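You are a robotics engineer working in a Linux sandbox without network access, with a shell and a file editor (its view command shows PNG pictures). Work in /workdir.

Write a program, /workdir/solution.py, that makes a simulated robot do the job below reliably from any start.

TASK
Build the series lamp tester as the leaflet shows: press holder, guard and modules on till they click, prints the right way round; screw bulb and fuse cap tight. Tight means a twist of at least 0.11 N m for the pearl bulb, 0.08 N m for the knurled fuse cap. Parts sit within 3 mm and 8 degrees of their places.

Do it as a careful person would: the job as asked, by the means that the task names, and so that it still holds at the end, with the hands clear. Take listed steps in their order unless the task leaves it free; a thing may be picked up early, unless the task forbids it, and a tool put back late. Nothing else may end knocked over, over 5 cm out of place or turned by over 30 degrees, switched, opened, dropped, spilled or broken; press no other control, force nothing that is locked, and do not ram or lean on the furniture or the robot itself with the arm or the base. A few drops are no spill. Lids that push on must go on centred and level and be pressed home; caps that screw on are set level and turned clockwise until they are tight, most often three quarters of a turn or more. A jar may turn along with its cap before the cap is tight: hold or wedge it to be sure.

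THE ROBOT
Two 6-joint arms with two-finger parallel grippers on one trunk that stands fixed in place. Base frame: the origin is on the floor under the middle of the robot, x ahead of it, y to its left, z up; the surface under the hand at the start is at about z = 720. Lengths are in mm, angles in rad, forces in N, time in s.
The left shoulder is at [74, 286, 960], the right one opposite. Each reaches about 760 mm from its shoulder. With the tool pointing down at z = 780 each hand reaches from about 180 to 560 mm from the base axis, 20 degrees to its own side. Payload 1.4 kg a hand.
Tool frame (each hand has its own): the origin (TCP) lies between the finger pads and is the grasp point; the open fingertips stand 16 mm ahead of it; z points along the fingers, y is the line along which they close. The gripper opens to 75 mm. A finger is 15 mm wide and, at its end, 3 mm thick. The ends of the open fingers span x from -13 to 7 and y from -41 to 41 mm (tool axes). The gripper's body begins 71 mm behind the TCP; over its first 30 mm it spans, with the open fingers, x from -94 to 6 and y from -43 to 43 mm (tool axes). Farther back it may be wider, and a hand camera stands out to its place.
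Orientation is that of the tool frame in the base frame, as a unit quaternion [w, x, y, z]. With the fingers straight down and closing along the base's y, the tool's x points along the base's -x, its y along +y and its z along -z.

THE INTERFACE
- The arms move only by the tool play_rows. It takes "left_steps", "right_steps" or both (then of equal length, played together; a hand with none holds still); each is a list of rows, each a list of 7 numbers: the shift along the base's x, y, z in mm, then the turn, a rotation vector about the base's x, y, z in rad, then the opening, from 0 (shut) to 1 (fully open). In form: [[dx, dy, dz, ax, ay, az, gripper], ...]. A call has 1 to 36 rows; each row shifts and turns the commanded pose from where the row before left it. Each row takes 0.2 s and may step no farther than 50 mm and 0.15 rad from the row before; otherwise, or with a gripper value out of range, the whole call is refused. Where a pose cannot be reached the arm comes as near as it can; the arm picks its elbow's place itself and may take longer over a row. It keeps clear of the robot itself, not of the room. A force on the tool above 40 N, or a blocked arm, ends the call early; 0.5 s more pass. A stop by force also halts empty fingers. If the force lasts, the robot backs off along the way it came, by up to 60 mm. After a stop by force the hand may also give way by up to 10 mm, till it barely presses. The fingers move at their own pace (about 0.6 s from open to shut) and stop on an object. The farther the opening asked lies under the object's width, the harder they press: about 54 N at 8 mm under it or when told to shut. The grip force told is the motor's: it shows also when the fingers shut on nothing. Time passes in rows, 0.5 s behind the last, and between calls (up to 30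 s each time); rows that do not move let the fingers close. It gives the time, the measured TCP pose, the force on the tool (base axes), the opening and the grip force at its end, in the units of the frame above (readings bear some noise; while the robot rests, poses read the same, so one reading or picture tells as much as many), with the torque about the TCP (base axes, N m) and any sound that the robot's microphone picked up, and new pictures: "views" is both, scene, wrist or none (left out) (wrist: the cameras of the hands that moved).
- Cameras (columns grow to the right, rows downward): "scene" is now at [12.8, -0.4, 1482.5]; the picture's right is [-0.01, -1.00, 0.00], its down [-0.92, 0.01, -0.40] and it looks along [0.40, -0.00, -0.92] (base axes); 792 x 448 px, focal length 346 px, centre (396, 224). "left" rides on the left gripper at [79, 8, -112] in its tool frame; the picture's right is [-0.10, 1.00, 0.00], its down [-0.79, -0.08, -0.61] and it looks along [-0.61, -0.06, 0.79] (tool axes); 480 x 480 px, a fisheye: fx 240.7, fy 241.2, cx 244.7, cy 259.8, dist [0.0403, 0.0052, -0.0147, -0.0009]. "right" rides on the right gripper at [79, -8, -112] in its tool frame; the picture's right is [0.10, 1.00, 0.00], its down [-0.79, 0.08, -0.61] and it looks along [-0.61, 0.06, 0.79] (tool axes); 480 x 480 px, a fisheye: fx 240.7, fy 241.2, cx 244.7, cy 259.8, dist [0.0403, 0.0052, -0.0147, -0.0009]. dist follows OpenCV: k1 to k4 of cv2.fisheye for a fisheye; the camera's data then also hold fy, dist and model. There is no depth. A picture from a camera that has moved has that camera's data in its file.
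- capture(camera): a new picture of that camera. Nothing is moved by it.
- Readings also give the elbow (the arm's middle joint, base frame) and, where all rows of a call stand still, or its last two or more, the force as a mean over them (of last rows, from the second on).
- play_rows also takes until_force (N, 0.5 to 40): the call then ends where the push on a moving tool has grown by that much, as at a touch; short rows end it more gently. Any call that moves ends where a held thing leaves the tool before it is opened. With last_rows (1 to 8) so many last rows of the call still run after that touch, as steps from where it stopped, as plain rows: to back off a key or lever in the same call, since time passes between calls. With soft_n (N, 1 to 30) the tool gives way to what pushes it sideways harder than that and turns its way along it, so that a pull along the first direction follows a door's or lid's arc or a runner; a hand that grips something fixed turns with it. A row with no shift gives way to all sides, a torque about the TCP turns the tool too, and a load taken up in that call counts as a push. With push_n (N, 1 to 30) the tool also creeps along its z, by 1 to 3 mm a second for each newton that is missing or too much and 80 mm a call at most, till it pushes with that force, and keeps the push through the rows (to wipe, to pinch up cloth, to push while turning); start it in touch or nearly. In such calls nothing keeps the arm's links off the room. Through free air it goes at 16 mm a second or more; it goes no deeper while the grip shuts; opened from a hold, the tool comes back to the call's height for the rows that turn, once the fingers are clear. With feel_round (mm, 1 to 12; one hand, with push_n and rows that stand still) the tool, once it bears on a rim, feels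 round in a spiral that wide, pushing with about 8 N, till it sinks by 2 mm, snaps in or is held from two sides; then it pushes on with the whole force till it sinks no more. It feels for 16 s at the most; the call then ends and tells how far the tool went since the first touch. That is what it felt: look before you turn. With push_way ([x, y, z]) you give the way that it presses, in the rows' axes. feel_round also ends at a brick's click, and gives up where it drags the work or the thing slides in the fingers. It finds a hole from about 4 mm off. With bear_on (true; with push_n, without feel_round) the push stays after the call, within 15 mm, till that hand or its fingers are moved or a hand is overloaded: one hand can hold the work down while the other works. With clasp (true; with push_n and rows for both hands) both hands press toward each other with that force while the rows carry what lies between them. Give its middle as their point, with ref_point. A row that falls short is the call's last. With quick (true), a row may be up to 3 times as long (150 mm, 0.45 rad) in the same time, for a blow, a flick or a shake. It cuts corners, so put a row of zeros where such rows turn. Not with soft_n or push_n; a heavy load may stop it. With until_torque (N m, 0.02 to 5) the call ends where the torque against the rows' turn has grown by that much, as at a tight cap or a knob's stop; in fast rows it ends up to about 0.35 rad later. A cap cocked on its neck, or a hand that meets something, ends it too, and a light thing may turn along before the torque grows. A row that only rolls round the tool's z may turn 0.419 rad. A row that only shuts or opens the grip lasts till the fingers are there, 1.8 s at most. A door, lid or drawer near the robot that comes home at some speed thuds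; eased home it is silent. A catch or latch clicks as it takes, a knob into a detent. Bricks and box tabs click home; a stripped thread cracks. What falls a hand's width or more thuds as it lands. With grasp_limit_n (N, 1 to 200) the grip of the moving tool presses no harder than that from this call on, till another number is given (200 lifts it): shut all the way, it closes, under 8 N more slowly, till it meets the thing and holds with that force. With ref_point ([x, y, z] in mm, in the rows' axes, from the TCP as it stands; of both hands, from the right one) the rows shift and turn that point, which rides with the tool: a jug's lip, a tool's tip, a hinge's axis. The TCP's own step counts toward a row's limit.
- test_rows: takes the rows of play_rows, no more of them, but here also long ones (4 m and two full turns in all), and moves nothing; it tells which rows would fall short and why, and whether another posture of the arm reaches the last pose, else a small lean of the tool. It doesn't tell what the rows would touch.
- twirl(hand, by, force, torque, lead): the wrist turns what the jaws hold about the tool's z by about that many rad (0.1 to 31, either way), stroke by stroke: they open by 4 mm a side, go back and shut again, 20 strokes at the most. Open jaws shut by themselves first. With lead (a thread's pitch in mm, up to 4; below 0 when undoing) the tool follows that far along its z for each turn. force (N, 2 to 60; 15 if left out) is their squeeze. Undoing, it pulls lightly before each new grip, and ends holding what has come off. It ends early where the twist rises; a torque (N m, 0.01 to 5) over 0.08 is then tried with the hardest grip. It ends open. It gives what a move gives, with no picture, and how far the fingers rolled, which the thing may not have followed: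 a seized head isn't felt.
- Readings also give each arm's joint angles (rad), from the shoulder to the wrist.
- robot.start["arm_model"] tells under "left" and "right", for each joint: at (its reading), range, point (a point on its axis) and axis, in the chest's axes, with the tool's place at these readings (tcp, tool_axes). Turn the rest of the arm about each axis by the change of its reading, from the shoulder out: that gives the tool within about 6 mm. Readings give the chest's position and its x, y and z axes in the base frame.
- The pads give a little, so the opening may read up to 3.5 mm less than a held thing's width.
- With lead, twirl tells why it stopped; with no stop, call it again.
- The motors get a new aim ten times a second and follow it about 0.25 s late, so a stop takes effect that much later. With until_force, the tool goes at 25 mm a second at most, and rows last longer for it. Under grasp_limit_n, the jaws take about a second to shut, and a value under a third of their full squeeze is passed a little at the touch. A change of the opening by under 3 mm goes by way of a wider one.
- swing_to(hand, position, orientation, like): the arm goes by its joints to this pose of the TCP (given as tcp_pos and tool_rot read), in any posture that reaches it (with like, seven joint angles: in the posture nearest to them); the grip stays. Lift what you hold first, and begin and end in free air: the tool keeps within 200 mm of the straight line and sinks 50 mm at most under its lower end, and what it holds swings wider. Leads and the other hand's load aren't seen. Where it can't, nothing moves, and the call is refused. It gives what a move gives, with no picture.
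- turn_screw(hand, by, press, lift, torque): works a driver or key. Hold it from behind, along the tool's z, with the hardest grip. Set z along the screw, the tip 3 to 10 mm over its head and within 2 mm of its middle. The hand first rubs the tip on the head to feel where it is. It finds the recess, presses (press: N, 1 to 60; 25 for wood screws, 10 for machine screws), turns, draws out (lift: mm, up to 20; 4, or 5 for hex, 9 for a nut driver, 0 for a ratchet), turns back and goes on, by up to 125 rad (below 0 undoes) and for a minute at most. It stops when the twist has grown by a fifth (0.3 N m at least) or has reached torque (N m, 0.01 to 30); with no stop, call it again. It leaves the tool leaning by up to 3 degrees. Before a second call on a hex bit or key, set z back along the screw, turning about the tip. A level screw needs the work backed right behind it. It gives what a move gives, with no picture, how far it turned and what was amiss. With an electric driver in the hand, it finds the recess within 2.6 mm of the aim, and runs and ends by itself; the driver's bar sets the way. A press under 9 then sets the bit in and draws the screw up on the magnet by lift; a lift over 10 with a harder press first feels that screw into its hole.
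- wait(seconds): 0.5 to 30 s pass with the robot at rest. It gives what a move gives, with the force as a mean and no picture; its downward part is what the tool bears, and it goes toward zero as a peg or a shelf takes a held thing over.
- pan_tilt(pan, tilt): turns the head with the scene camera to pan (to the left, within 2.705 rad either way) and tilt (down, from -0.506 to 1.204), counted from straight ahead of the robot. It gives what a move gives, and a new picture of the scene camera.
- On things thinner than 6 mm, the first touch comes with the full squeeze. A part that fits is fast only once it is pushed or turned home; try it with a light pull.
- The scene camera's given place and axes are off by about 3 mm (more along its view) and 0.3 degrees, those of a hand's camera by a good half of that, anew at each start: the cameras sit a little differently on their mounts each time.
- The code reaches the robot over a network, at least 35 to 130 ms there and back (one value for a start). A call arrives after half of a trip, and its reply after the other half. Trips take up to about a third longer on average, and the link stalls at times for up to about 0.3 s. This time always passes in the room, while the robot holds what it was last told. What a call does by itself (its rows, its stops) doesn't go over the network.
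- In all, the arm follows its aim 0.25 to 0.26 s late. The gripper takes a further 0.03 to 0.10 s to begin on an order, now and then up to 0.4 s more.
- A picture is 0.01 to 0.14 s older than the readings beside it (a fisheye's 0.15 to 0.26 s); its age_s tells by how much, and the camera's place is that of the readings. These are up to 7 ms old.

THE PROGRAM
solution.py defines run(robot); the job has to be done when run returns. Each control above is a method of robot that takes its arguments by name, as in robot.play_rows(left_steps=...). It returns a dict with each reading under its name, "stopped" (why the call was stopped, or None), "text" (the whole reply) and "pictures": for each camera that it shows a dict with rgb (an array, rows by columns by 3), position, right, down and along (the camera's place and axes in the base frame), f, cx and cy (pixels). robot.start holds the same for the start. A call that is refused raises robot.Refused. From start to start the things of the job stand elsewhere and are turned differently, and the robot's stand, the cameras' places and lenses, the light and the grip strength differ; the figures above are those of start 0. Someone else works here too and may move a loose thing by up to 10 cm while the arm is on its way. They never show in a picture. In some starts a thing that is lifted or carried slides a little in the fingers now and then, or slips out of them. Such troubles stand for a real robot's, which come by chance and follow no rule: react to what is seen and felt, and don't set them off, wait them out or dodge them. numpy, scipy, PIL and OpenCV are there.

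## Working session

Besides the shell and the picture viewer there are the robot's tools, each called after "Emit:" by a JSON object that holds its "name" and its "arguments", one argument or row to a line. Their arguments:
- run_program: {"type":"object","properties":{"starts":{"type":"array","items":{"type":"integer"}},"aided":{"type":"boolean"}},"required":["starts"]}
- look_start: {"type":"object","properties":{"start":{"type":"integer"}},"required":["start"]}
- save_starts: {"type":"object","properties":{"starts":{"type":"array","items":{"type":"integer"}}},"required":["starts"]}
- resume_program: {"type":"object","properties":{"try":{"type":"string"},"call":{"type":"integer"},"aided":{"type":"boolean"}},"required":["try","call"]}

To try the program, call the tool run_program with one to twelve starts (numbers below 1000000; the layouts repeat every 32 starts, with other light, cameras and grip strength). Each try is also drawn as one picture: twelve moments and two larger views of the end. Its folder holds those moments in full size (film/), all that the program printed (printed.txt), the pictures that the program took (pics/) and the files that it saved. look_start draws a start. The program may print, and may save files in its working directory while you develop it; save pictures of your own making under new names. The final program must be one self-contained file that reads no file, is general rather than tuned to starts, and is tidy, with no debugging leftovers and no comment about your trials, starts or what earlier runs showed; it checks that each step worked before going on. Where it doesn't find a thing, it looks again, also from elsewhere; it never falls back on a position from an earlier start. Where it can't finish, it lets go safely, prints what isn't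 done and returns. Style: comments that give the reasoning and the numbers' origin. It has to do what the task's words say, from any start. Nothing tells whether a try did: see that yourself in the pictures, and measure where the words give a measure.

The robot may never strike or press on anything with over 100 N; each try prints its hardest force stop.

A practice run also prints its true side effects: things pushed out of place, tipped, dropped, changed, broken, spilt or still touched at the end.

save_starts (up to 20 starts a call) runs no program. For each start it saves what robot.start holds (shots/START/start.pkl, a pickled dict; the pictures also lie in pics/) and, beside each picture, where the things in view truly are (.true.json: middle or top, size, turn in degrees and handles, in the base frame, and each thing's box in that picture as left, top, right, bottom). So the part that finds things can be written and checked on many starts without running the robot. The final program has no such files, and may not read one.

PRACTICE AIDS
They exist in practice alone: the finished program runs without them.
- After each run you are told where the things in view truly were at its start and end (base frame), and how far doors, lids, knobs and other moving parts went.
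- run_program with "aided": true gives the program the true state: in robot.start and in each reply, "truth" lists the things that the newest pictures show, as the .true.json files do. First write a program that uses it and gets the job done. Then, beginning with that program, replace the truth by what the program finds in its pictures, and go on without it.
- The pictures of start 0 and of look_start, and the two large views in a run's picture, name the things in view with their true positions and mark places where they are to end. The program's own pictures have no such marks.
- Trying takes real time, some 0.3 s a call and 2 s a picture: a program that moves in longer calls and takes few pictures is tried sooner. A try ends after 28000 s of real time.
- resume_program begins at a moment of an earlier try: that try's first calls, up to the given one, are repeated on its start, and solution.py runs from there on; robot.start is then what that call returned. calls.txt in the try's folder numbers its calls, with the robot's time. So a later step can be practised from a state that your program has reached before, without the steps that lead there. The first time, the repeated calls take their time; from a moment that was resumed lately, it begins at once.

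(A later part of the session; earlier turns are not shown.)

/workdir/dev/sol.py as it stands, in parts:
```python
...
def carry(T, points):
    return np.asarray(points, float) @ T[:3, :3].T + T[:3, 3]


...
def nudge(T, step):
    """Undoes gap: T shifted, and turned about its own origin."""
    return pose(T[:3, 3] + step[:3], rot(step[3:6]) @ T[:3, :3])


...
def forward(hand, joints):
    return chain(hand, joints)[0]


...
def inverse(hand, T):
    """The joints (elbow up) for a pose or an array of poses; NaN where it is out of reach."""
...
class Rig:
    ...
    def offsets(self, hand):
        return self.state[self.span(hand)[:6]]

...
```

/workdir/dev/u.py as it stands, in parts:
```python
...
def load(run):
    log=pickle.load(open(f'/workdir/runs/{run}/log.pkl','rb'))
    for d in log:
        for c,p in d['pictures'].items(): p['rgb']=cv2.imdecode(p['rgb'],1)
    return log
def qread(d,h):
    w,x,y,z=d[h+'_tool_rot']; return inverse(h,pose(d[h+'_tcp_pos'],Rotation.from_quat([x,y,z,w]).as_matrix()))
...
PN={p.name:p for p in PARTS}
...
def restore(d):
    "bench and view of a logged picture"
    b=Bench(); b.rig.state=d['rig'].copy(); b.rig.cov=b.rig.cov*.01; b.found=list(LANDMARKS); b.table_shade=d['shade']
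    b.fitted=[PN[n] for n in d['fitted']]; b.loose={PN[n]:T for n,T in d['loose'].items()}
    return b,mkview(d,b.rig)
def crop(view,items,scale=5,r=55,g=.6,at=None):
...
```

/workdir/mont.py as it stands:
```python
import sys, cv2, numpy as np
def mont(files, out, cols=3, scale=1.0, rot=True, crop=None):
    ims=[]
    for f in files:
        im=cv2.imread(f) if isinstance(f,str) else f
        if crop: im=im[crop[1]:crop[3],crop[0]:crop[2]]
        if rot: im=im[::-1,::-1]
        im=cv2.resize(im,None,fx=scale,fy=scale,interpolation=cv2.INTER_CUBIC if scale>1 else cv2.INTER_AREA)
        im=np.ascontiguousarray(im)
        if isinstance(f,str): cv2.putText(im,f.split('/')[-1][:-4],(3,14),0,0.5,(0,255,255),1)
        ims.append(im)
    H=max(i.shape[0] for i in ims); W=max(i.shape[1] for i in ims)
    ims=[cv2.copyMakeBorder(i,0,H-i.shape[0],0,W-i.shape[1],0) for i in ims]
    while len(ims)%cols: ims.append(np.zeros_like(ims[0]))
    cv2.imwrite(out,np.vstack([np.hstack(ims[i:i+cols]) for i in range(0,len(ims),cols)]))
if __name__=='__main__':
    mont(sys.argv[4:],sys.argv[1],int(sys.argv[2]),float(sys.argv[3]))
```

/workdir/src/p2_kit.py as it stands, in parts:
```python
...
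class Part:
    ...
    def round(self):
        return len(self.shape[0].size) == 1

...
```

```bash
cd /workdir && cat runs/016_start2/dbg.txt runs/016_start4/dbg.txt | grep -v ' survey ' | cut -c1-180
```

```text
21 t53 close fuse 0.26 reach 40 | err [-1.9  0.2  0.1] yaw -5 tilt 0/0
24 t63 at fuse 0.68/37 moved [ 1.1 -2.6  0.9] [ 0.2 -0.2  0. ] arm off [-0.7  2.5 -2.1] [-0.2  0.5 -0.2] | err [-0.8 -2.4  1.1] yaw -5 tilt 0/0
26 t67 width  right 4.8 tilt 6 held off [-0.3  0.3 -0.4] [-0.  -0.1  0.3] 
29 t73 in hand  0.94/17 [ 0.1  0.9 -0.3] [-0.   0.1 -0. ] 
29 t73 offset fuse [-1.3  1.3 47.7] [ 0.   0.  -0.2] | true [-1.  0. 46.] yaw 4 tilt 1
34 t84 in hand  0.88/42 [-4.2  5.7  0.8] [-14.9  -6.1   0.6] 
34 t84 offset fuse [-4.4  6.7 24.5] [-15.   -6.    0.5] | true [ 0.  0. 22.] yaw 4 tilt 1
37 t90 in hand  0.86/42 [-0.6  2.4 -0.6] [-3.9 -0.2  0.1] 
37 t90 offset fuse [-0.4  2.4 25.8] [-3.8 -0.2  0.2] | true [  6. -10.  21.] yaw 3 tilt 16
40 t96 in hand  0.68/57 [0.5 3.8 0.1] [-0.6 -0.6  0. ] 
40 t96 offset fuse [-0.1  4.  25.1] [-0.7 -0.6  0.1] | true [  5. -13.  19.] yaw 3 tilt 19
44 t106 in hand  0.82/56 [-0.7 -1.6 -0.1] [ 0.4  0.8 -0. ] 
44 t106 offset fuse [-2.5 -3.1 20.2] [ 0.3  1.2 -0.1] | true [  4. -18.  14.] yaw 2 tilt 20
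48 t116 in hand  0.81/42 [ 1.7  1.7 -1.6] [ 0.2  1.2 -0. ] 
48 t116 offset fuse [ 1.7  1.7 22.4] [ 0.1  1.3 -0. ] | true [  6. -15.  18.] yaw 3 tilt 19
52 t126 in hand  0.89/28 [-3.3 -2.9  0.8] [ 3.  -0.  -0.1] 
52 t126 offset fuse [-2.4 -1.8 28.5] [ 3.2 -0.1 -0.2] | true [  5. -16.  24.] yaw 3 tilt 19
56 t134 in hand  0.79/57 [ 1.5 -2.5  0.1] [ 0.8 -0.  -0. ] 
56 t134 offset fuse [ 1.6 -2.6 23.9] [0.9 0.  0.3] | true [  8. -13.  20.] yaw 4 tilt 16
59 t140 in hand  0.79/42 [-3.4  2.8  0.5] [-0.3  0.2  0. ] 
59 t140 offset fuse [-3.   2.6 26.4] [-0.2  0.2 -0.1] | true [  6. -11.  22.] yaw 3 tilt 15
63 t151 in hand  0.83/42 [ 0.1 -3.3  0.4] [-2.6 -0.3  0. ] 
63 t151 offset fuse [-0.9 -2.4 24.5] [-2.6 -0.1  0.1] | true [  8. -12.  19.] yaw 3 tilt 15
68 t162 in hand  0.81/42 [-1.4  1.2  0.3] [-0.9 -0.9  0. ] 
68 t162 offset fuse [-0.6  0.6 24.4] [-1.  -1.1 -0.1] | true [ 10. -11.  19.] yaw 3 tilt 18
69 t163 went  [ 0.9  0.7 16.8] [ 0.1 -0.2 -0.2] 
74 t170 check fuse 0.69/16 [-0.2  0.1 -1.3] [-0. -0. -0.] | true [ 15. -21.  11.] yaw -77 tilt 90
76 t176 close fuse cap 0.51 reach 40 | err [ 0.3 -0.2 -0.6] yaw 27 tilt 0/0
79 t182 at fuse cap 0.98/55 moved [ 0.9 -0.5 -0.6] [-0.2 -0.1 -0. ] arm off [-0.5 -0.1  1.8] [ 0.2 -0.1 -0.2] | err [ 1.1 -0.6 -1.2] yaw 27 tilt 0/0
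81 t186 width  right 21.0 tilt 6 held off [ 0.  -0.3  0.8] [-0.2 -0.1  0. ] 
84 t192 in hand  0.83/24 [ 0.2 -0.2  0.1] [-0.1 -0.1 -0. ] 
84 t192 offset fuse cap [ 1.   1.8 43.4] [ 0.  -0.1 -0. ] | true [ 0.  3. 44.] yaw -72 tilt 1
89 t203 in hand  0.65/23 [ 0.  -0.1  0. ] [-0.1 -0.   0. ] 
89 t203 offset fuse cap [-0.2 -0.9 17.3] [-0.2  0.1 -0.1] | true [-1.  0. 18.] yaw -72 tilt 1
90 t205 went  [1.6 0.6 8. ] [ 0.2 -0.5  0. ] 
95 t211 check fuse cap 0.61/28 [ 0.1 -0.1  6.1] [0. 0. 0.] | true [-8. 27. -7.] yaw -120 tilt 90
97 t219 check fuse cap 0.52/29 [-0.   0.  -0.3] [-0. -0. -0.] | true [-8. 27. -7.] yaw -120 tilt 90
TROUBLE the fingers did not close on the fuse cap
121 t300 check fuse cap 0.42/31 [-0.1  0.  -0.9] [-0. -0.  0.] | true [-7. 26. -7.] yaw -120 tilt 90
TROUBLE the fuse cap is not in its mouth
DONE 1 sim 303.9 wall 483 cpu 96
21 t53 close voltmeter 0.46 reach 40 | err [ 1.8 -1.   0.5] yaw 1 tilt 0/0
21 t53 print voltmeter 1.72 | err [ 1.8 -1.   0.5] yaw 0 tilt 1/0
24 t64 at voltmeter 0.85/268 moved [-2.3  1.4  0. ] [ 0.1  0.1 -0.2] arm off [ 1.9 -1.6 -0.2] [-0.  0.  0.] | err [-0.5  0.3  0.5] yaw 0 tilt 0/0
28 t74 width  right 34.7 tilt 12 held off [ 1.3 -0.5  2.2] [-0.  -0.1 -0.1] 
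31 t81 in hand  0.87/216 [-1.  -1.4 -0.5] [-0.4 -0.   0. ] 
31 t81 offset voltmeter [ 3.8 -3.4 50.9] [-0.3 -0.7  0. ] | true [ 4. -4. 51.] yaw 0 tilt 1
36 t92 in hand  0.90/219 [ 0.1 -0.1  0.2] [ 0.1  0.3 -0.1] 
36 t92 offset voltmeter [-1.8 -1.3 21.6] [-0.1  0.6 -0. ] | true [-2. -2. 22.] yaw 0 tilt 0
40 t102 in hand  0.91/218 [ 0.2 -0.5  0.1] [-0.2 -0.3 -0. ] 
40 t102 offset voltmeter [-0.3 -1.2 22.2] [-0.4 -0.1 -0.1] | true [ 0. -1. 22.] yaw 0 tilt 0
42 t106 in hand  0.82/218 [ 0.2 -0.3  0.1] [-0.3 -0.2  0. ] 
42 t106 offset voltmeter [ 0.5  1.  25.3] [-0.3 -0.2 -0. ] | true [ 0.  1. 25.] yaw 0 tilt 0
43 t107 went  [ 1.  -0.1 11.2] [-0.2 -0.2  0.2] 
   [44 ] None ['heard: snap']
48 t114 check voltmeter 1.00/114 [ 0.1 -0.1  0.8] [-0.   0.   0.1] | true [0. 0. 0.] yaw 0 tilt 0
50 t120 close fuse 0.28 reach 40 | err [ 0.4 -1.6 -0.2] yaw 14 tilt 0/0
53 t129 at fuse 0.78/32 moved [-3.  -1.  -1.1] [ 0.2 -0.  -0. ] arm off [-0.1  1.4  0.9] [-0.2 -0.   0.3] | err [-2.6 -2.7 -1.3] yaw 14 tilt 0/0
54 t130 width  right 4.9 tilt 0 held off [ 0.8 -1.   0.9] [-0.1 -0.1  0.3] 
58 t137 in hand  0.62/21 [-0.6  0.3  0.1] [-0.   0.1  0. ] 
58 t137 offset fuse [ 1.2  0.4 48. ] [ 0.2  0.2 -0.2] | true [ 1.  4. 49.] yaw 31 tilt 1
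63 t148 in hand  0.69/26 [ 0.6 -1.6 -0.8] [-0.  -0.1  0. ] 
63 t148 offset fuse [-0.2  0.5 22.9] [-0.   0.   0.1] | true [-1.  6. 25.] yaw 32 tilt 1
64 t150 shake  [ 0.7 -0.1 19.1] [ 0.1 -0.4 -0.1] 
65 t153 went  [ 0.4 -0.3 19.8] [-0.  -0.5 -0. ] 
66 t154 in hand  0.48/21 [-0.1 -0.4 -0.2] [ 0.  -0.1  0. ] 
66 t154 STUCK fuse [ 0.5  0.4 20.2] [-0.  -0.5  0.3] | true [ 0.  6. 22.] yaw 32 tilt 1
71 t165 in hand  0.63/27 [-0.3  0.7  0.3] [-0.   0.3 -0. ] 
71 t165 offset fuse [-0.5 -0.3 26.1] [-0.2  0.5 -0.2] | true [-1.  6. 26.] yaw 32 tilt 1
72 t166 shake  [ 0.8  0.5 21.7] [ 0.3 -0.8 -0. ] 
73 t169 went  [ 1.1  0.4 21.7] [ 0.1 -0.6 -0.2] 
74 t170 in hand  0.72/25 [0.  0.6 0.3] [-0.   0.1 -0. ] 
74 t170 STUCK fuse [ 1.3  1.1 22.5] [ 0.1 -0.5 -0.1] | true [ 1.  6. 22.] yaw 32 tilt 1
79 t181 in hand  0.81/26 [ 0.1 -0.  -0. ] [ 0.1  0.1 -0. ] 
79 t181 offset fuse [-1.1 -0.7 26.1] [0.1 0.2 0.1] | true [-2.  4. 27.] yaw 32 tilt 1
83 t191 in hand  1.00/10 [-0.2  3.5  2.8] [-0.4 -0.  -0. ] 
83 t191 offset fuse [ 0.4  2.5 30. ] [-0.4  0.1 -0.2] | true [ 0.  4. 28.] yaw 32 tilt 1
87 t201 in hand  0.82/11 [-0.1  0.4  0.2] [ 0. -0.  0.] 
87 t201 offset fuse [-0.3  1.7 25.1] [-0.   0.   0.3] | true [-1.  3. 23.] yaw 32 tilt 1
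91 t211 in hand  0.34/29 [-2.9 -5.2 -2.6] [ 2.2 -0.4 -0. ] 
TROUBLE the fuse does not show in the fingers
112 t283 in hand  1.00/9 [-0.   0.3  0.2] [-0. -0.  0.] 
112 t283 offset fuse [-2.4  2.8 47.3] [0.3 0.2 0. ] | true [-3.  4. 45.] yaw 17 tilt 1
117 t294 in hand  0.82/11 [-0.5 -0.  -0.1] [-0.  0.  0.] 
117 t294 offset fuse [-0.6  1.7 24.8] [0.1 0.1 0.1] | true [ 0.  3. 22.] yaw 17 tilt 1
121 t305 in hand  0.54/26 [-2.3 -6.7 -3.2] [ 2.4 -1.   0. ] 
121 t305 offset fuse [-3.5 -8.3 23.1] [ 2.2 -0.9 -0.3] | true [-1.  0. 24.] yaw 17 tilt 1
127 t317 in hand  0.41/29 [1.3 1.1 0.6] [-0.   0.1  0. ] 
127 t317 offset fuse [ 2.7  2.3 31.6] [ 0.4 -0.5  0.1] | true [ 4. 10. 31.] yaw 17 tilt 2
131 t328 in hand  0.85/13 [1.  4.2 1.6] [-0. -0. -0.] 
131 t328 offset fuse [ 1.9  4.  28. ] [-0.2  0.  -0.1] | true [ 2.  7. 26.] yaw 17 tilt 2
134 t332 in hand  0.91/11 [0.3 1.4 0.7] [-0. -0. -0.] 
134 t332 offset fuse [ 1.3  2.2 27.3] [ 0.  -0.1 -0.1] | true [ 1.  4. 25.] yaw 17 tilt 2
138 t342 in hand  0.82/11 [ 0.4 -0.4 -0.1] [ 0.  0. -0.] 
138 t342 offset fuse [-0.2 -1.7 22.4] [-0.1 -0.2  0.1] | true [-1.  0. 20.] yaw 17 tilt 2
142 t352 in hand  0.89/9 [-0.4  0.4  0.2] [-0.  0.  0.] 
142 t352 offset fuse [-2.4  1.1 26.8] [ 0.2 -0.   0.1] | true [-2.  3. 24.] yaw 17 tilt 2
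146 t362 in hand  0.82/11 [ 0.5 -0.4 -0.1] [ 0. -0.  0.] 
146 t362 offset fuse [-0.1 -1.9 22.5] [-0.2  0.2 -0.1] | true [ 0.  0. 20.] yaw 17 tilt 2
150 t372 in hand  1.00/9 [-0.5  0.5  0.2] [-0. -0.  0.] 
150 t372 offset fuse [-1.6  1.3 25.4] [0.1 0.4 0.2] | true [-2.  3. 22.] yaw 17 tilt 2
154 t383 in hand  0.77/13 [ 0.  -0.8 -0.4] [ 0.  0. -0.] 
154 t383 offset fuse [-0.7 -1.9 21.7] [-0.2 -0.2 -0. ] | true [-1.  1. 19.] yaw 17 tilt 2
158 t393 in hand  1.00/11 [-0.1  0.5  0.2] [-0. -0. -0.] 
158 t393 offset fuse [ 1.5  1.8 29.8] [ 0.2 -0.4 -0.1] | true [ 1.  4. 27.] yaw 17 tilt 2
162 t403 in hand  0.91/11 [0.  0.2 0.1] [-0. -0. -0.] 
162 t403 offset fuse [-0.   1.2 28.4] [ 0.2 -0.2  0.2] | true [ 0.  3. 25.] yaw 18 tilt 2
167 t413 in hand  0.82/11 [ 0.3 -0.4 -0.2] [ 0.  0. -0.] 
167 t413 offset fuse [-0.3 -1.6 21.2] [-0.3  0.3 -0.2] | true [ 0.  1. 18.] yaw 17 tilt 2
171 t423 in hand  0.89/9 [-0.2  0.6  0.3] [-0. -0. -0.] 
171 t423 offset fuse [-1.7  0.9 25.6] [ 0.2 -0.1 -0. ] | true [-2.  2. 22.] yaw 17 tilt 2
175 t433 in hand  0.89/9 [ 0.7 -0.2 -0. ] [0. 0. 0.] 
175 t433 offset fuse [ 3.5  1.5 25.4] [ 0.3 -0.2 -0. ] | true [ 3.  3. 22.] yaw 17 tilt 2
179 t443 in hand  0.89/9 [-0.9  0.1 -0. ] [-0. -0. -0.] 
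179 t443 offset fuse [-0.3  1.6 26.2] [ 0.2 -0.1 -0. ] | true [ 0.  3. 23.] yaw 17 tilt 2
185 t455 in hand  0.89/9 [ 0.9 -0.3 -0. ] [ 0.  0. -0.] 
185 t455 offset fuse [ 1.5 -0.4 27.8] [-0.1 -0.1 -0.2] | true [ 1.  2. 25.] yaw 17 tilt 2
190 t466 in hand  0.56/9 [-1.   0.4  0.1] [-0. -0.  0.] 
190 t466 offset fuse [-0.4 -0.4 26.2] [-0.1 -0.   0.1] | true [ 0.  1. 23.] yaw 18 tilt 2
191 t468 went  [ 0.4 -0.5 13.6] [ 0.1 -0.1 -0.1] 
196 t474 check fuse 0.41/22 [-0.1  0.1  8.7] [-0. -0.  0.] | true [0. 0. 0.] yaw 18 tilt 0
TROUBLE the fuse is not in its mouth
199 t480 close fuse cap 0.56 reach 40 | err [ 0.4 -0.6 -0.8] yaw 89 tilt 0/0
203 t489 at fuse cap 0.64/64 moved [-0.8  2.1 -1.6] [-0.1 -0.   0. ] arm off [-2.4 -4.4  4.9] [-0.   0.  -0.1] | err [-0.5  1.5 -2.4] yaw 89 tilt 0/0
207 t500 width  right 20.1 tilt 25 held off [ 2.9 -2.6  3.3] [ 0.2  0.2 -0.2] 
210 t505 in hand  0.84/31 [-0.1  2.5  2.3] [-3.  -9.5  0. ] 
210 t505 offset fuse cap [-1.  -3.  39.5] [-3.2 -9.1  0. ] | true [-2. -3. 39.] yaw -90 tilt 1
215 t517 in hand  0.91/46 [ 0. -0.  0.] [ 0.  -0.1  0. ] 
215 t517 offset fuse cap [ 1.   2.7 21.8] [ 0.1 -0.2  0.1] | true [ 1.  3. 19.] yaw -90 tilt 10
217 t521 in hand  0.85/46 [-0. -0. -0.] [ 0.  -0.1  0. ] 
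217 t521 offset fuse cap [ 0.2  0.1 18.8] [ 0.1 -0.2  0.2] | true [ 1.  0. 16.] yaw -90 tilt 11
218 t522 went  [ 1.  -0.4  8. ] [ 0.2 -0.4 -0. ] 
223 t529 check fuse cap 0.73/33 [-0.  -0.1  4.2] [ 0. -0. -0.] | true [0. 0. 5.] yaw -91 tilt 0
225 t533 check fuse cap 0.89/28 [ 0.1 -0.   4.1] [ 0.  0. -0.] | true [0. 0. 5.] yaw -91 tilt 0
228 t542 stroke fuse cap True 1.84 of 1.83 h 4.1 w 20.9 25.7 [0.15, -0.1, 0.02] | true [0. 0. 4.] yaw 164 tilt 0
232 t558 stroke fuse cap True 1.84 of 1.83 h 3.6 w 21.0 23.6 [-0.02, 0.17, 0.04] | true [0. 0. 4.] yaw 60 tilt 0
236 t572 stroke fuse cap True 1.84 of 1.83 h 3.2 w 20.9 24.6 [0.15, -0.16, 0.0] | true [0. 0. 3.] yaw -45 tilt 0
240 t587 stroke fuse cap True 1.84 of 1.83 h 2.7 w 21.1 26.6 [0.0, 0.02, 0.03] | true [0. 0. 3.] yaw -150 tilt 0
244 t600 stroke fuse cap True 1.84 of 1.83 h 2.2 w 21.0 24.9 [0.01, 0.15, 0.08] | true [0. 0. 2.] yaw 105 tilt 0
248 t614 stroke fuse cap True 1.84 of 1.83 h 1.8 w 21.0 25.0 [0.12, -0.09, 0.06] | true [0. 0. 2.] yaw 0 tilt 0
252 t630 stroke fuse cap True 1.84 of 1.83 h 1.3 w 20.6 24.4 [0.13, -0.01, 0.04] | true [0. 0. 2.] yaw -105 tilt 0
256 t645 stroke fuse cap True 1.84 of 1.83 h 0.8 w 21.0 23.7 [-0.05, 0.05, 0.03] | true [0. 0. 1.] yaw 150 tilt 0
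260 t660 stroke fuse cap True 1.84 of 1.83 h 0.4 w 21.1 25.1 [-0.06, 0.12, 0.05] | true [0. 0. 1.] yaw 45 tilt 0
264 t674 stroke fuse cap True 1.83 of 1.83 h 0 w 21.5 24.5 [-0.09, 0.09, 0.06] | true [0. 0. 0.] yaw -60 tilt 0
   [268 screw] stopped in row 6 (right hand): the torque grew by the amount asked; the commanded pose is now the measured one ['stopped in row 6 (right hand): the torque grew by th
268 t684 stroke fuse cap False 0.41 of 1.83 h 0 w 21.1 25.9 [-0.08, -0.05, -0.11] | true [0. 0. 0.] yaw -83 tilt 0
271 t688 check fuse cap 1.00/28 [ 0.  -0.  -0.4] [ 0. -0.  0.] | true [0. 0. 0.] yaw -83 tilt 0
DONE 2 sim 692.2 wall 1130 cpu 86
```

```bash
cd /workdir/dev && cat > t.py <<'E'
from u import *
log=load('016_start3'); last=None
for k,d in enumerate(log[:60]):
    for t in d.get('truth') or []:
        if t['name']=='pearl bulb' and (t['centre'],t['tilt'])!=last: print(k,d['tag'],d['time_s'],t['centre'],t['tilt'],d['left_tcp_pos']); last=(t['centre'],t['tilt'])
    if 18<k<56: print(k,d['tag'],d['left_tcp_pos'],'bulb' if any(t['name']=='pearl bulb' for t in d.get('truth') or []) else '')
ims=[]
for run,ks in(('016_start2',(21,24,29,34,37,74)),('016_start4',(50,53,58,63,83,196))):
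    log=load(run)
    for k in ks:
        d=log[k]; b,v=restore(d); h=d['hand']
        T=forward(h,qread(d,h)+b.rig.offsets(h))
        at=b.loose[PN['fuse']][:3,3]+20*Z if PN['fuse'] in b.loose else carry(T,Z*20)
        ims.append(crop(v,[],4,45,.8,at))
mont(ims,'/workdir/v/a.png',4,1)
E
timeout 300 python3 t.py
```

```text
0  0.0 [343.0, 219.0, 757.0] 0 [320.7, 87.5, 958.1]
19 survey [302.8, 399.5, 961.5] bulb
20 approach [418.7, 421.8, 849.8] bulb
21 approach [418.7, 421.9, 849.8] bulb
22 fetch [413.8, 420.9, 849.8] bulb
23 fetch [412.8, 420.6, 793.0] bulb
24 fetch [412.6, 420.5, 792.9] bulb
25 fetch [412.5, 420.5, 792.8] bulb
26 fetch [412.3, 420.5, 792.5] bulb
27 fetch [412.6, 420.5, 793.3] bulb
28 fetch [410.7, 419.8, 802.2] bulb
29 insert [474.0, 64.6, 839.2] bulb
30 insert [474.0, 64.6, 839.2] bulb
31 insert [474.3, 66.9, 824.0] bulb
32 insert [472.6, 67.5, 821.6] bulb
33 insert [473.9, 68.0, 823.3] bulb
34 insert [473.9, 67.9, 824.1] bulb
35 insert [473.9, 67.8, 824.1] bulb
36 insert [474.1, 66.8, 826.7] bulb
37 insert [475.0, 66.3, 826.2] bulb
38 insert [475.0, 66.2, 826.2] bulb
39 go_in [477.8, 64.5, 819.9] bulb
40 go_in [478.4, 65.0, 820.3] bulb
41 insert [478.1, 64.5, 820.3] bulb
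42 insert [478.2, 64.6, 824.2] bulb
43 insert [475.2, 66.9, 822.0] bulb
44 insert [475.4, 64.7, 823.5] bulb
45 insert [474.8, 65.6, 823.2] bulb
46 insert [474.9, 65.8, 823.2] bulb
47 go_in [475.1, 65.1, 812.9] bulb
48  [475.5, 65.5, 804.3] bulb
49 press_home [474.3, 65.1, 802.1] bulb
50 let_go [474.9, 65.4, 803.4] bulb
51 let_go [476.2, 64.3, 803.3] bulb
52 let_go [478.5, 63.8, 862.1] bulb
53 check [478.5, 63.8, 862.2] bulb
54 approach 130.6 [231.0, 290.0, 739.0] 78 [343.3, 215.3, 837.9]
54 approach [343.3, 215.3, 837.9] bulb
55 approach [343.3, 215.4, 837.9] bulb
```

View /workdir/v/a.png

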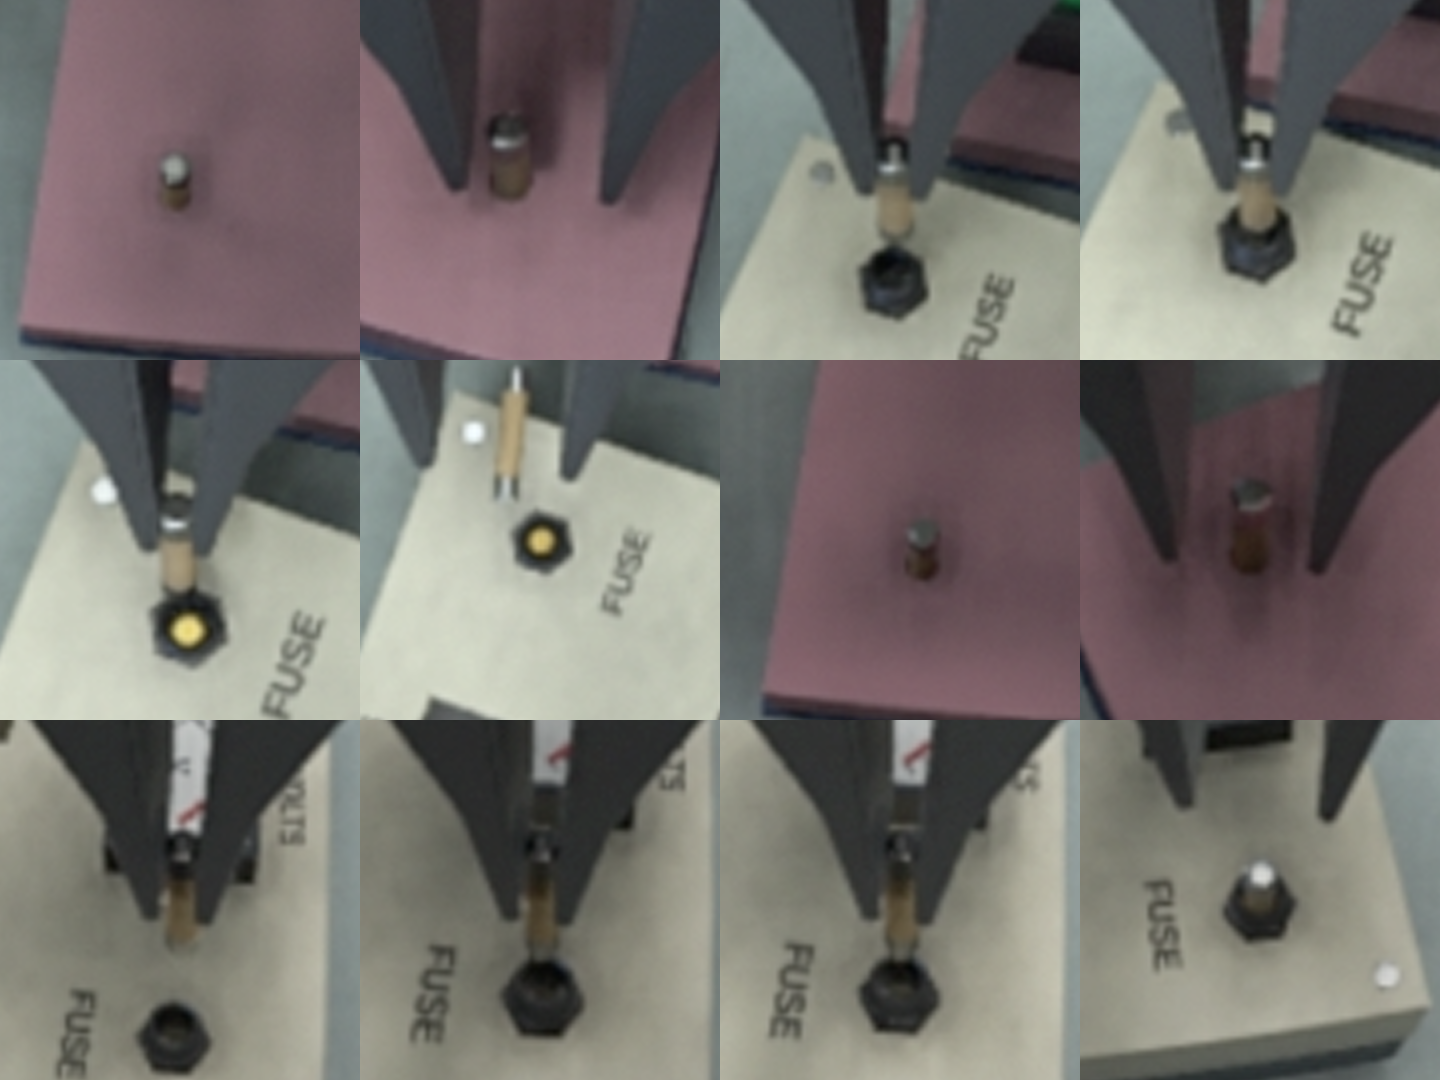

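```bash
cd /workdir/dev && cat > t.py <<'E'
from u import *
ims=[]
for run,ks in(('016_start2',(21,24,29,34,37,74)),('016_start4',(50,53,58,63,83,196))):
    log=load(run)
    for k in ks:
        d=log[k]; b,v=restore(d); h=d['hand']
        T=forward(h,qread(d,h)+b.rig.offsets(h))
        at=b.loose[PN['fuse']][:3,3]+20*Z if PN['fuse'] in b.loose else carry(T,Z*20)
        s=v.shades-b.table_shade[h]
        im=np.dstack([128-s[...,2]*200,128+0*s[...,0],128+(s[...,1]-s[...,2])*120]).clip(0,255)
        g=np.clip(60-s[...,2]*300,0,255)
        v.lens=dict(v.lens,rgb=np.dstack([g,g,g]).astype(np.uint8))
        ims.append(crop(v,[],4,45,1,at))
mont(ims,'/workdir/v/a.png',4,1)
E
timeout 300 python3 t.py
```

```text
(no output)
```

View /workdir/v/a.png

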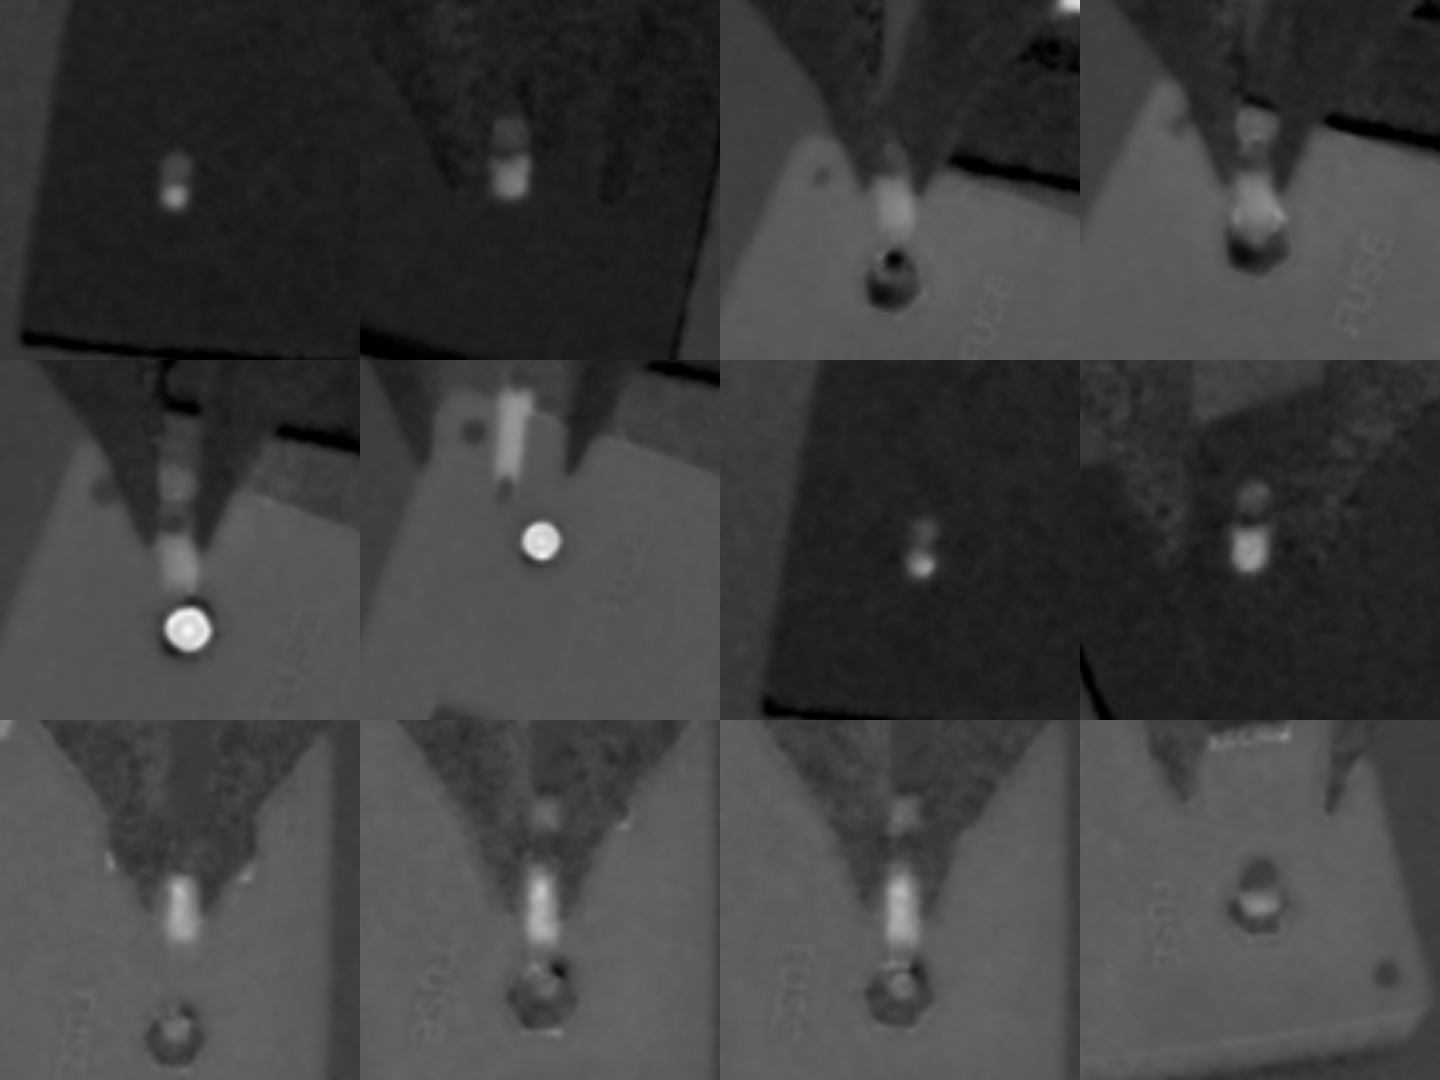

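```bash
cd /workdir/dev && cat > cmd.py <<'E'
"commanded joints of each logged call"
from u import *
def raw(run): return pickle.load(open(f'/workdir/runs/{run}/log.pkl','rb'))
def commands(log,h):
    T=forward(h,qread(log[0],h)); out=[]
    for k,d in enumerate(log[1:],1):
        if d['hand']!=h: continue
        Q=[inverse(h,T)]
        for r in d['kw'][h+'_steps']: T=nudge(T,np.array(r)); Q.append(inverse(h,T))
        q=qread(d,h); out.append((k,d,np.array(Q),q))
        if d['stopped']: T=forward(h,q)
    return out
E
mv cmd.py cmds.py; cat > t.py <<'E'
from cmds import *
np.set_printoptions(precision=1)
for run,h,a,b in(('016_start4','right',22,90),('016_start4','right',198,212),('016_start3','left',144,162)):
    last=None
    for k,d,Q,q in commands(raw(run),h):
        if a<=k<=b and len(Q)>2: print(k,d['tag'][:6].ljust(6),'SH' if len(Q)==13 and abs(Q[1]-Q[2]).max()<1e-4 else '  ','dcmd',((Q[-1]-Q[0])*1e3).round().astype(int),'dq',((q-last)*1e3).round().astype(int),' q-cmd',((q-Q[-1])*1e3))
        last=q
    print()
E
timeout 300 python3 t.py
```

```text
22 fetch     dcmd [   9   -7  -20  186  252 1566] dq [   9   19  -33  175  249 1562]  q-cmd [ 2.7 18.  -8.5 -3.9 -6.1 -4. ]
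23 fetch     dcmd [   8  117   80 -193  -16  -17] dq [   3   90   80 -178   -3   -9]  q-cmd [-1.6 -8.8 -9.2 10.4  6.9  3.9]
25 fetch  SH dcmd [ -1 -19   2   4   8   0] dq [  0  -1  14 -10   3   0]  q-cmd [-0.1  9.2  3.1 -3.8  2.1  3.5]
26 fetch  SH dcmd [ 2 -3 -1  2 -1 -2] dq [ 3 -3  0  1 -2 -4]  q-cmd [ 0.7  9.   3.7 -4.2  1.4  1.8]
27 fetch  SH dcmd [ 0 -1 -1  1  0  0] dq [ 4 -8 -3  9 -2 -5]  q-cmd [ 3.9  2.3  1.7  3.1 -0.2 -3.3]
28 fetch     dcmd [0 0 0 0 0 0] dq [-1  1 -3  0  1  1]  q-cmd [ 2.6  3.5 -0.9  3.2  1.  -2.2]
29 fetch     dcmd [  0 -33 -24  42   0   0] dq [  1 -12 -21  40   0   0]  q-cmd [ 3.9 24.5  2.5  1.4  0.6 -2.7]
30 insert    dcmd [ 535  366 -859  436  -35 -339] dq [ 528  336 -850  430  -28 -331]  q-cmd [-3.4 -5.7 10.9 -3.9  7.8  5.5]
32 insert    dcmd [  4  21  95 -96  24  -8] dq [  5  15  87 -93  11  -8]  q-cmd [ -2.2 -11.1   1.2  -0.1  -5.3   4.7]
33 insert SH dcmd [ -4 -14 -14  12  -8   7] dq [  2   3 -10  13  -1   2]  q-cmd [ 3.6  5.5  4.9  0.5  1.5 -0.6]
34 insert SH dcmd [-1 -3  0 -2  0  0] dq [-5 -8  1 -3 -1  3]  q-cmd [-0.5  0.2  5.2 -0.1  0.   2.5]
35 insert SH dcmd [ 2  1  0 -1  1 -2] dq [  1   2  17 -10   4  -1]  q-cmd [-1.5  0.6 22.  -9.   3.2  2.9]
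37 insert SH dcmd [ 1 -7  7 -7 -4  0] dq [  1  -5 -12   8  -4   0]  q-cmd [-1.4  3.   0.4  7.5  2.5  2.7]
38 insert SH dcmd [ 1 -1  7 -6  0  0] dq [  1   4 -25   7  -1  -2]  q-cmd [ -1.5   7.7 -31.4  20.4   1.2   1.1]
39 insert SH dcmd [ 0 -3 19 -9  1  1] dq [  1  -2  42 -24   0  -1]  q-cmd [-0.4  8.4 -7.8  5.7  1.2 -0.6]
41 insert SH dcmd [ -1   3 -12   9   6   1] dq [ -1   1 -15  11   7   1]  q-cmd [ -0.4   6.7 -11.1   7.8   1.9  -0.8]
43 go_in     dcmd [ -6  19  55 -60  15   7] dq [ -3  10  37 -45   3   8]  q-cmd [  3.3  -2.6 -28.1  21.1  -9.9  -1.6]
44           dcmd [  0  14  28 -43   1 -12] dq [ -1  10  30 -42   0  -4]  q-cmd [  2.8  -7.4 -26.7  22.3 -10.5   7. ]
45 let_go    dcmd [  3 -14 -17  14 -12   7] dq [ 0 -2  1  0  0  0]  q-cmd [-0.8  4.6 -8.7  8.3  1.7  0.1]
46 let_go    dcmd [0 0 0 0 0 0] dq [ 0 -3  5 -4  0 -1]  q-cmd [-0.5  1.8 -3.4  3.8  2.  -0.4]
47 let_go    dcmd [   0  -49 -161  194    0    0] dq [   2  -33 -150  178   -1    1]  q-cmd [  1.3  18.    8.1 -12.3   0.8   0.2]
49 approa    dcmd [ -300  -460   980  -385  -193 -1467] dq [ -293  -461   952  -358  -185 -1460]  q-cmd [  8.8  16.2 -20.5  15.9   8.2   6.6]
51 fetch     dcmd [112  -8  22 -11   4 927] dq [101  -7  29 -15  -2 913]  q-cmd [ -2.1  17.  -13.6  11.4   1.9  -7. ]
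52 fetch     dcmd [  -3  142   58 -175    8    0] dq [   4  108   72 -182    2    1]  q-cmd [  4.3 -17.2   0.8   3.9  -4.3  -6.2]
54 fetch     dcmd [0 0 0 0 0 0] dq [-1  1  1 -2  0  1]  q-cmd [  3.8 -16.6   2.8   1.3  -4.3  -5.7]
55 fetch     dcmd [  0 -86 -20  78   0   0] dq [ -1 -56 -13  69   0   1]  q-cmd [ 2.4 13.1  9.8 -7.5 -4.3 -4.3]
56 insert    dcmd [ 145  411 -962  575   -9  614] dq [ 139  400 -996  591    0  613]  q-cmd [ -4.1   1.8 -24.    9.2   4.7  -5.1]
59 insert    dcmd [   2   -7   92 -100   -8    1] dq [  3   4  99 -88  -6   0]  q-cmd [ -3.   15.7 -22.1  25.1   5.9  -5.5]
60 insert SH dcmd [ -4   2 -11   6   7  -6] dq [-1 -6 -8 -7  4  1]  q-cmd [  0.3   7.3 -19.3  12.    2.1   1.4]
61 insert SH dcmd [ 0  0  2  0 -1  0] dq [  2   9 -10   8  -2  -2]  q-cmd [  2.1  16.1 -31.1  20.    0.7  -0.2]
62 insert SH dcmd [-1 -4  7 -4  0  1] dq [ 1 -5 11 -8  0 -1]  q-cmd [  3.5  15.  -26.8  16.    0.9  -1.5]
64 go_in     dcmd [ -2  26  35 -47   0  -3] dq [ -1  -4  22 -25  -2  -3]  q-cmd [  5.4 -13.7 -40.8  37.7  -1.4   0.2]
65 go_in  SH dcmd [  3 -13  -9   8   0   3] dq [ 1 -4  4 -1 -2  1]  q-cmd [  2.9  -4.2 -27.2  28.   -3.4  -1.5]
67 insert    dcmd [  0 -33 -22  34   0   0] dq [ -2   0 -14  23   2   2]  q-cmd [  1.2  29.5 -19.7  16.9  -1.5   0.2]
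68 insert SH dcmd [  0  27 -13   8   1  -5] dq [  1   4 -12   3   5  -5]  q-cmd [  2.1   6.8 -19.   12.5   3.2  -0.1]
69 insert SH dcmd [ 0  3 -3  2 -1  0] dq [-1  3  2 -2 -3  1]  q-cmd [  1.    6.5 -13.4   8.8   1.4   1.1]
70 insert SH dcmd [ 1  2 -4  3  0 -1] dq [  0   5 -16  15   1   0]  q-cmd [  0.5   9.4 -24.9  21.5   2.    1.8]
72 go_in     dcmd [  2   7  60 -69  -5   6] dq [  2 -26  66 -64  -4   1]  q-cmd [  0.4 -23.  -21.1  27.7   3.2  -3.7]
73 go_in  SH dcmd [-1 -4 -9  8  4 -4] dq [  0  10 -19  15  -2  -3]  q-cmd [  1.8  -8.7 -31.1  34.1  -2.3  -2.7]
75 insert    dcmd [  0 -34 -30  39   0   0] dq [ -1  -1 -19  26   0   1]  q-cmd [  1.3  23.9 -20.3  20.8  -1.8  -2.1]
76 insert SH dcmd [-1 17  6 -1 -1  0] dq [  0  -2  11 -11   1   1]  q-cmd [  2.8   4.8 -15.4  10.7  -0.2  -0.8]
77 insert SH dcmd [-1  2 -3  3  1  1] dq [-1 -2  8 -4  2  4]  q-cmd [ 2.9  1.  -4.7  4.3  0.4  1.9]
78 insert SH dcmd [ 0  3 -7  5  0 -1] dq [-3 -1 -7 13  1  2]  q-cmd [ 0.4 -2.9 -5.2 12.4  1.2  4.3]
80 insert SH dcmd [ 0  1 -1 -2 -3 -1] dq [ -1  11 -22   1  -1  -1]  q-cmd [ -1.2   6.9 -27.1  15.5   2.4   4.4]
81 insert SH dcmd [ 1 -3  9 -2 -1 -1] dq [  2 -13  42 -24  -2  -2]  q-cmd [-0.7 -2.8  5.9 -5.9  1.5  3.6]
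82 insert SH dcmd [  0   3 -12   9   0   0] dq [  1   8 -35  30   1  -1]  q-cmd [  0.3   2.2 -18.   14.5   2.9   2.2]
84 insert SH dcmd [ -6 -12  38 -30   6   9] dq [ -5 -18  52 -35   1   9]  q-cmd [ 1.5 -4.  -4.   8.9 -2.5  2.4]
85 insert SH dcmd [-1  2 -4  0  2  0] dq [  0   7 -11  -1   5  -3]  q-cmd [  2.6   0.7 -11.4   7.9   0.4  -1.2]
86 insert SH dcmd [-1 -1  2  0  0  2] dq [-2  0  1  3 -1  8]  q-cmd [  1.4   1.9 -12.3  10.5  -0.1   4.6]
88 insert SH dcmd [-4 -2  4 -2  0  0] dq [-3 -3  4 -7  2  0]  q-cmd [  2.    1.1 -13.    5.9   1.7   5. ]
89 insert SH dcmd [ 0  0  1  2 -1 -1] dq [-2 -7 12  2 -2 -4]  q-cmd [ 0.4 -5.5 -1.7  6.1  0.5  2.4]
90 insert SH dcmd [ 1  3 -5  1  0  1] dq [ 2  7  0 -8 -2  2]  q-cmd [ 1.9 -1.5  3.8 -2.7 -1.7  3.8]

200 fetch     dcmd [   74   -46    40   -39  -535 -1283] dq [   71   -39    67   -64  -522 -1286]  q-cmd [ -2.   -8.7  33.3 -24.4   9.4   2. ]
201 fetch     dcmd [  -8   86  102 -158    6    9] dq [  -4   36  144 -170   -2    2]  q-cmd [  1.8 -59.6  75.8 -36.    1.1  -5.4]
204 fetch  SH dcmd [  7  -9 -12   7  -1  -5] dq [  6  11 -17   8  -3  -3]  q-cmd [ -0.5 -37.6  66.4 -32.3  -0.2  -3.4]
205 fetch  SH dcmd [  0  12 -18   5   1   0] dq [ 3 12 -5 -6 -2  2]  q-cmd [  2.1 -37.5  79.2 -43.3  -3.4  -1.6]
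206 fetch  SH dcmd [ -1   6 -16   8   2  -1] dq [  0  15 -52  30   4  -6]  q-cmd [  2.8 -29.   42.9 -20.9  -1.3  -6.3]
207 fetch     dcmd [0 0 0 0 0 0] dq [  0  -4  14 -18   1   1]  q-cmd [  2.6 -32.8  56.9 -38.6  -0.7  -5.5]
208 fetch     dcmd [  0 -30 -18  24   0   0] dq [  1  -8 -15  33   0  -2]  q-cmd [  3.5 -11.1  59.  -29.3  -0.7  -7.4]
209 insert    dcmd [  84 -549  698 -109  -46 -128] dq [  74 -532  647  -75  -33 -114]  q-cmd [-5.7  5.2  7.9  4.6 12.9  7.1]
211 insert    dcmd [ -55  199 -253  200  145   31] dq [ -43  159 -212  170  119   13]  q-cmd [  6.7 -35.   48.3 -25.6 -13.6 -10.6]
212 insert SH dcmd [  3 -10   4  -5  -5  -7] dq [ -1   9 -25  14   7   2]  q-cmd [  2.5 -15.3  19.6  -6.5  -1.7  -1.5]

144 approa    dcmd [  749   -29    98    62  -479 -2503] dq [  746   -31    49    85  -473 -2491]  q-cmd [ -2.3  -8.9 -18.5   8.2   7.3  28.1]
146 fetch     dcmd [  -5 -143  187 -248   59  537] dq [  -3 -122  203 -258   43  528]  q-cmd [-0.  11.7 -1.6 -2.7 -8.8 19.4]
147 fetch     dcmd [   2   69  161 -197    2  -17] dq [   3   46  148 -182    6  -13]  q-cmd [  0.5 -11.  -15.1  12.1  -4.7  23.6]
150 fetch  SH dcmd [ -9 -10 -11   3   2  10] dq [-5  5  4 -9  7  5]  q-cmd [ 4.7  3.3  3.3 -4.   0.  20.7]
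151 fetch  SH dcmd [ 0  3  4 -5  0  0] dq [-2  0  1 -4  1  3]  q-cmd [ 2.5 -0.3  1.1 -3.5  1.2 22.9]
152 fetch  SH dcmd [ 1  3  3 -3 -1 -1] dq [ 0  6 -2 -1 -2 -3]  q-cmd [ 1.5  2.7 -3.3 -1.4 -0.5 20.7]
153 fetch     dcmd [0 0 0 0 0 0] dq [ 1 -1  3 -1  0  2]  q-cmd [ 2.4  1.4 -0.4 -2.9 -0.3 22.4]
154 fetch     dcmd [  0 -25 -32  42   0   0] dq [  0 -14  -9  31  -1  -1]  q-cmd [  2.2  13.2  23.2 -14.5  -1.7  21.6]
155 insert    dcmd [-755   31 -528  376  256  992] dq [-753   13 -550  394  251  983]  q-cmd [ 4.2 -4.2  1.5  3.2 -6.5 12.4]
157 insert    dcmd [ -10  -66  170 -139   17    4] dq [  -9  -39  163 -137   18    8]  q-cmd [ 5.1 22.8 -5.7  6.1 -5.7 16. ]
158 insert SH dcmd [ 4  9 -9  9 -8 -7] dq [ -1 -18  14  -2   2   0]  q-cmd [-0.1 -3.8 17.2 -5.4  4.3 23.4]
159 insert SH dcmd [ 1  4 -6  2 -1 -1] dq [ 0  3 -9  1 -1 -2]  q-cmd [-1.  -4.5 14.8 -6.3  4.2 22.7]
161 go_in     dcmd [   0   15  375 -378    2    1] dq [   1   -1  366 -375    1    2]  q-cmd [  0.1 -20.8   6.6  -3.6   3.   24.1]
162           dcmd [ -2   0 -19  17  -1  -6] dq [-3  1 -5  7  2 -3]  q-cmd [ -0.9 -19.7  20.6 -14.    5.5  27.4]
```

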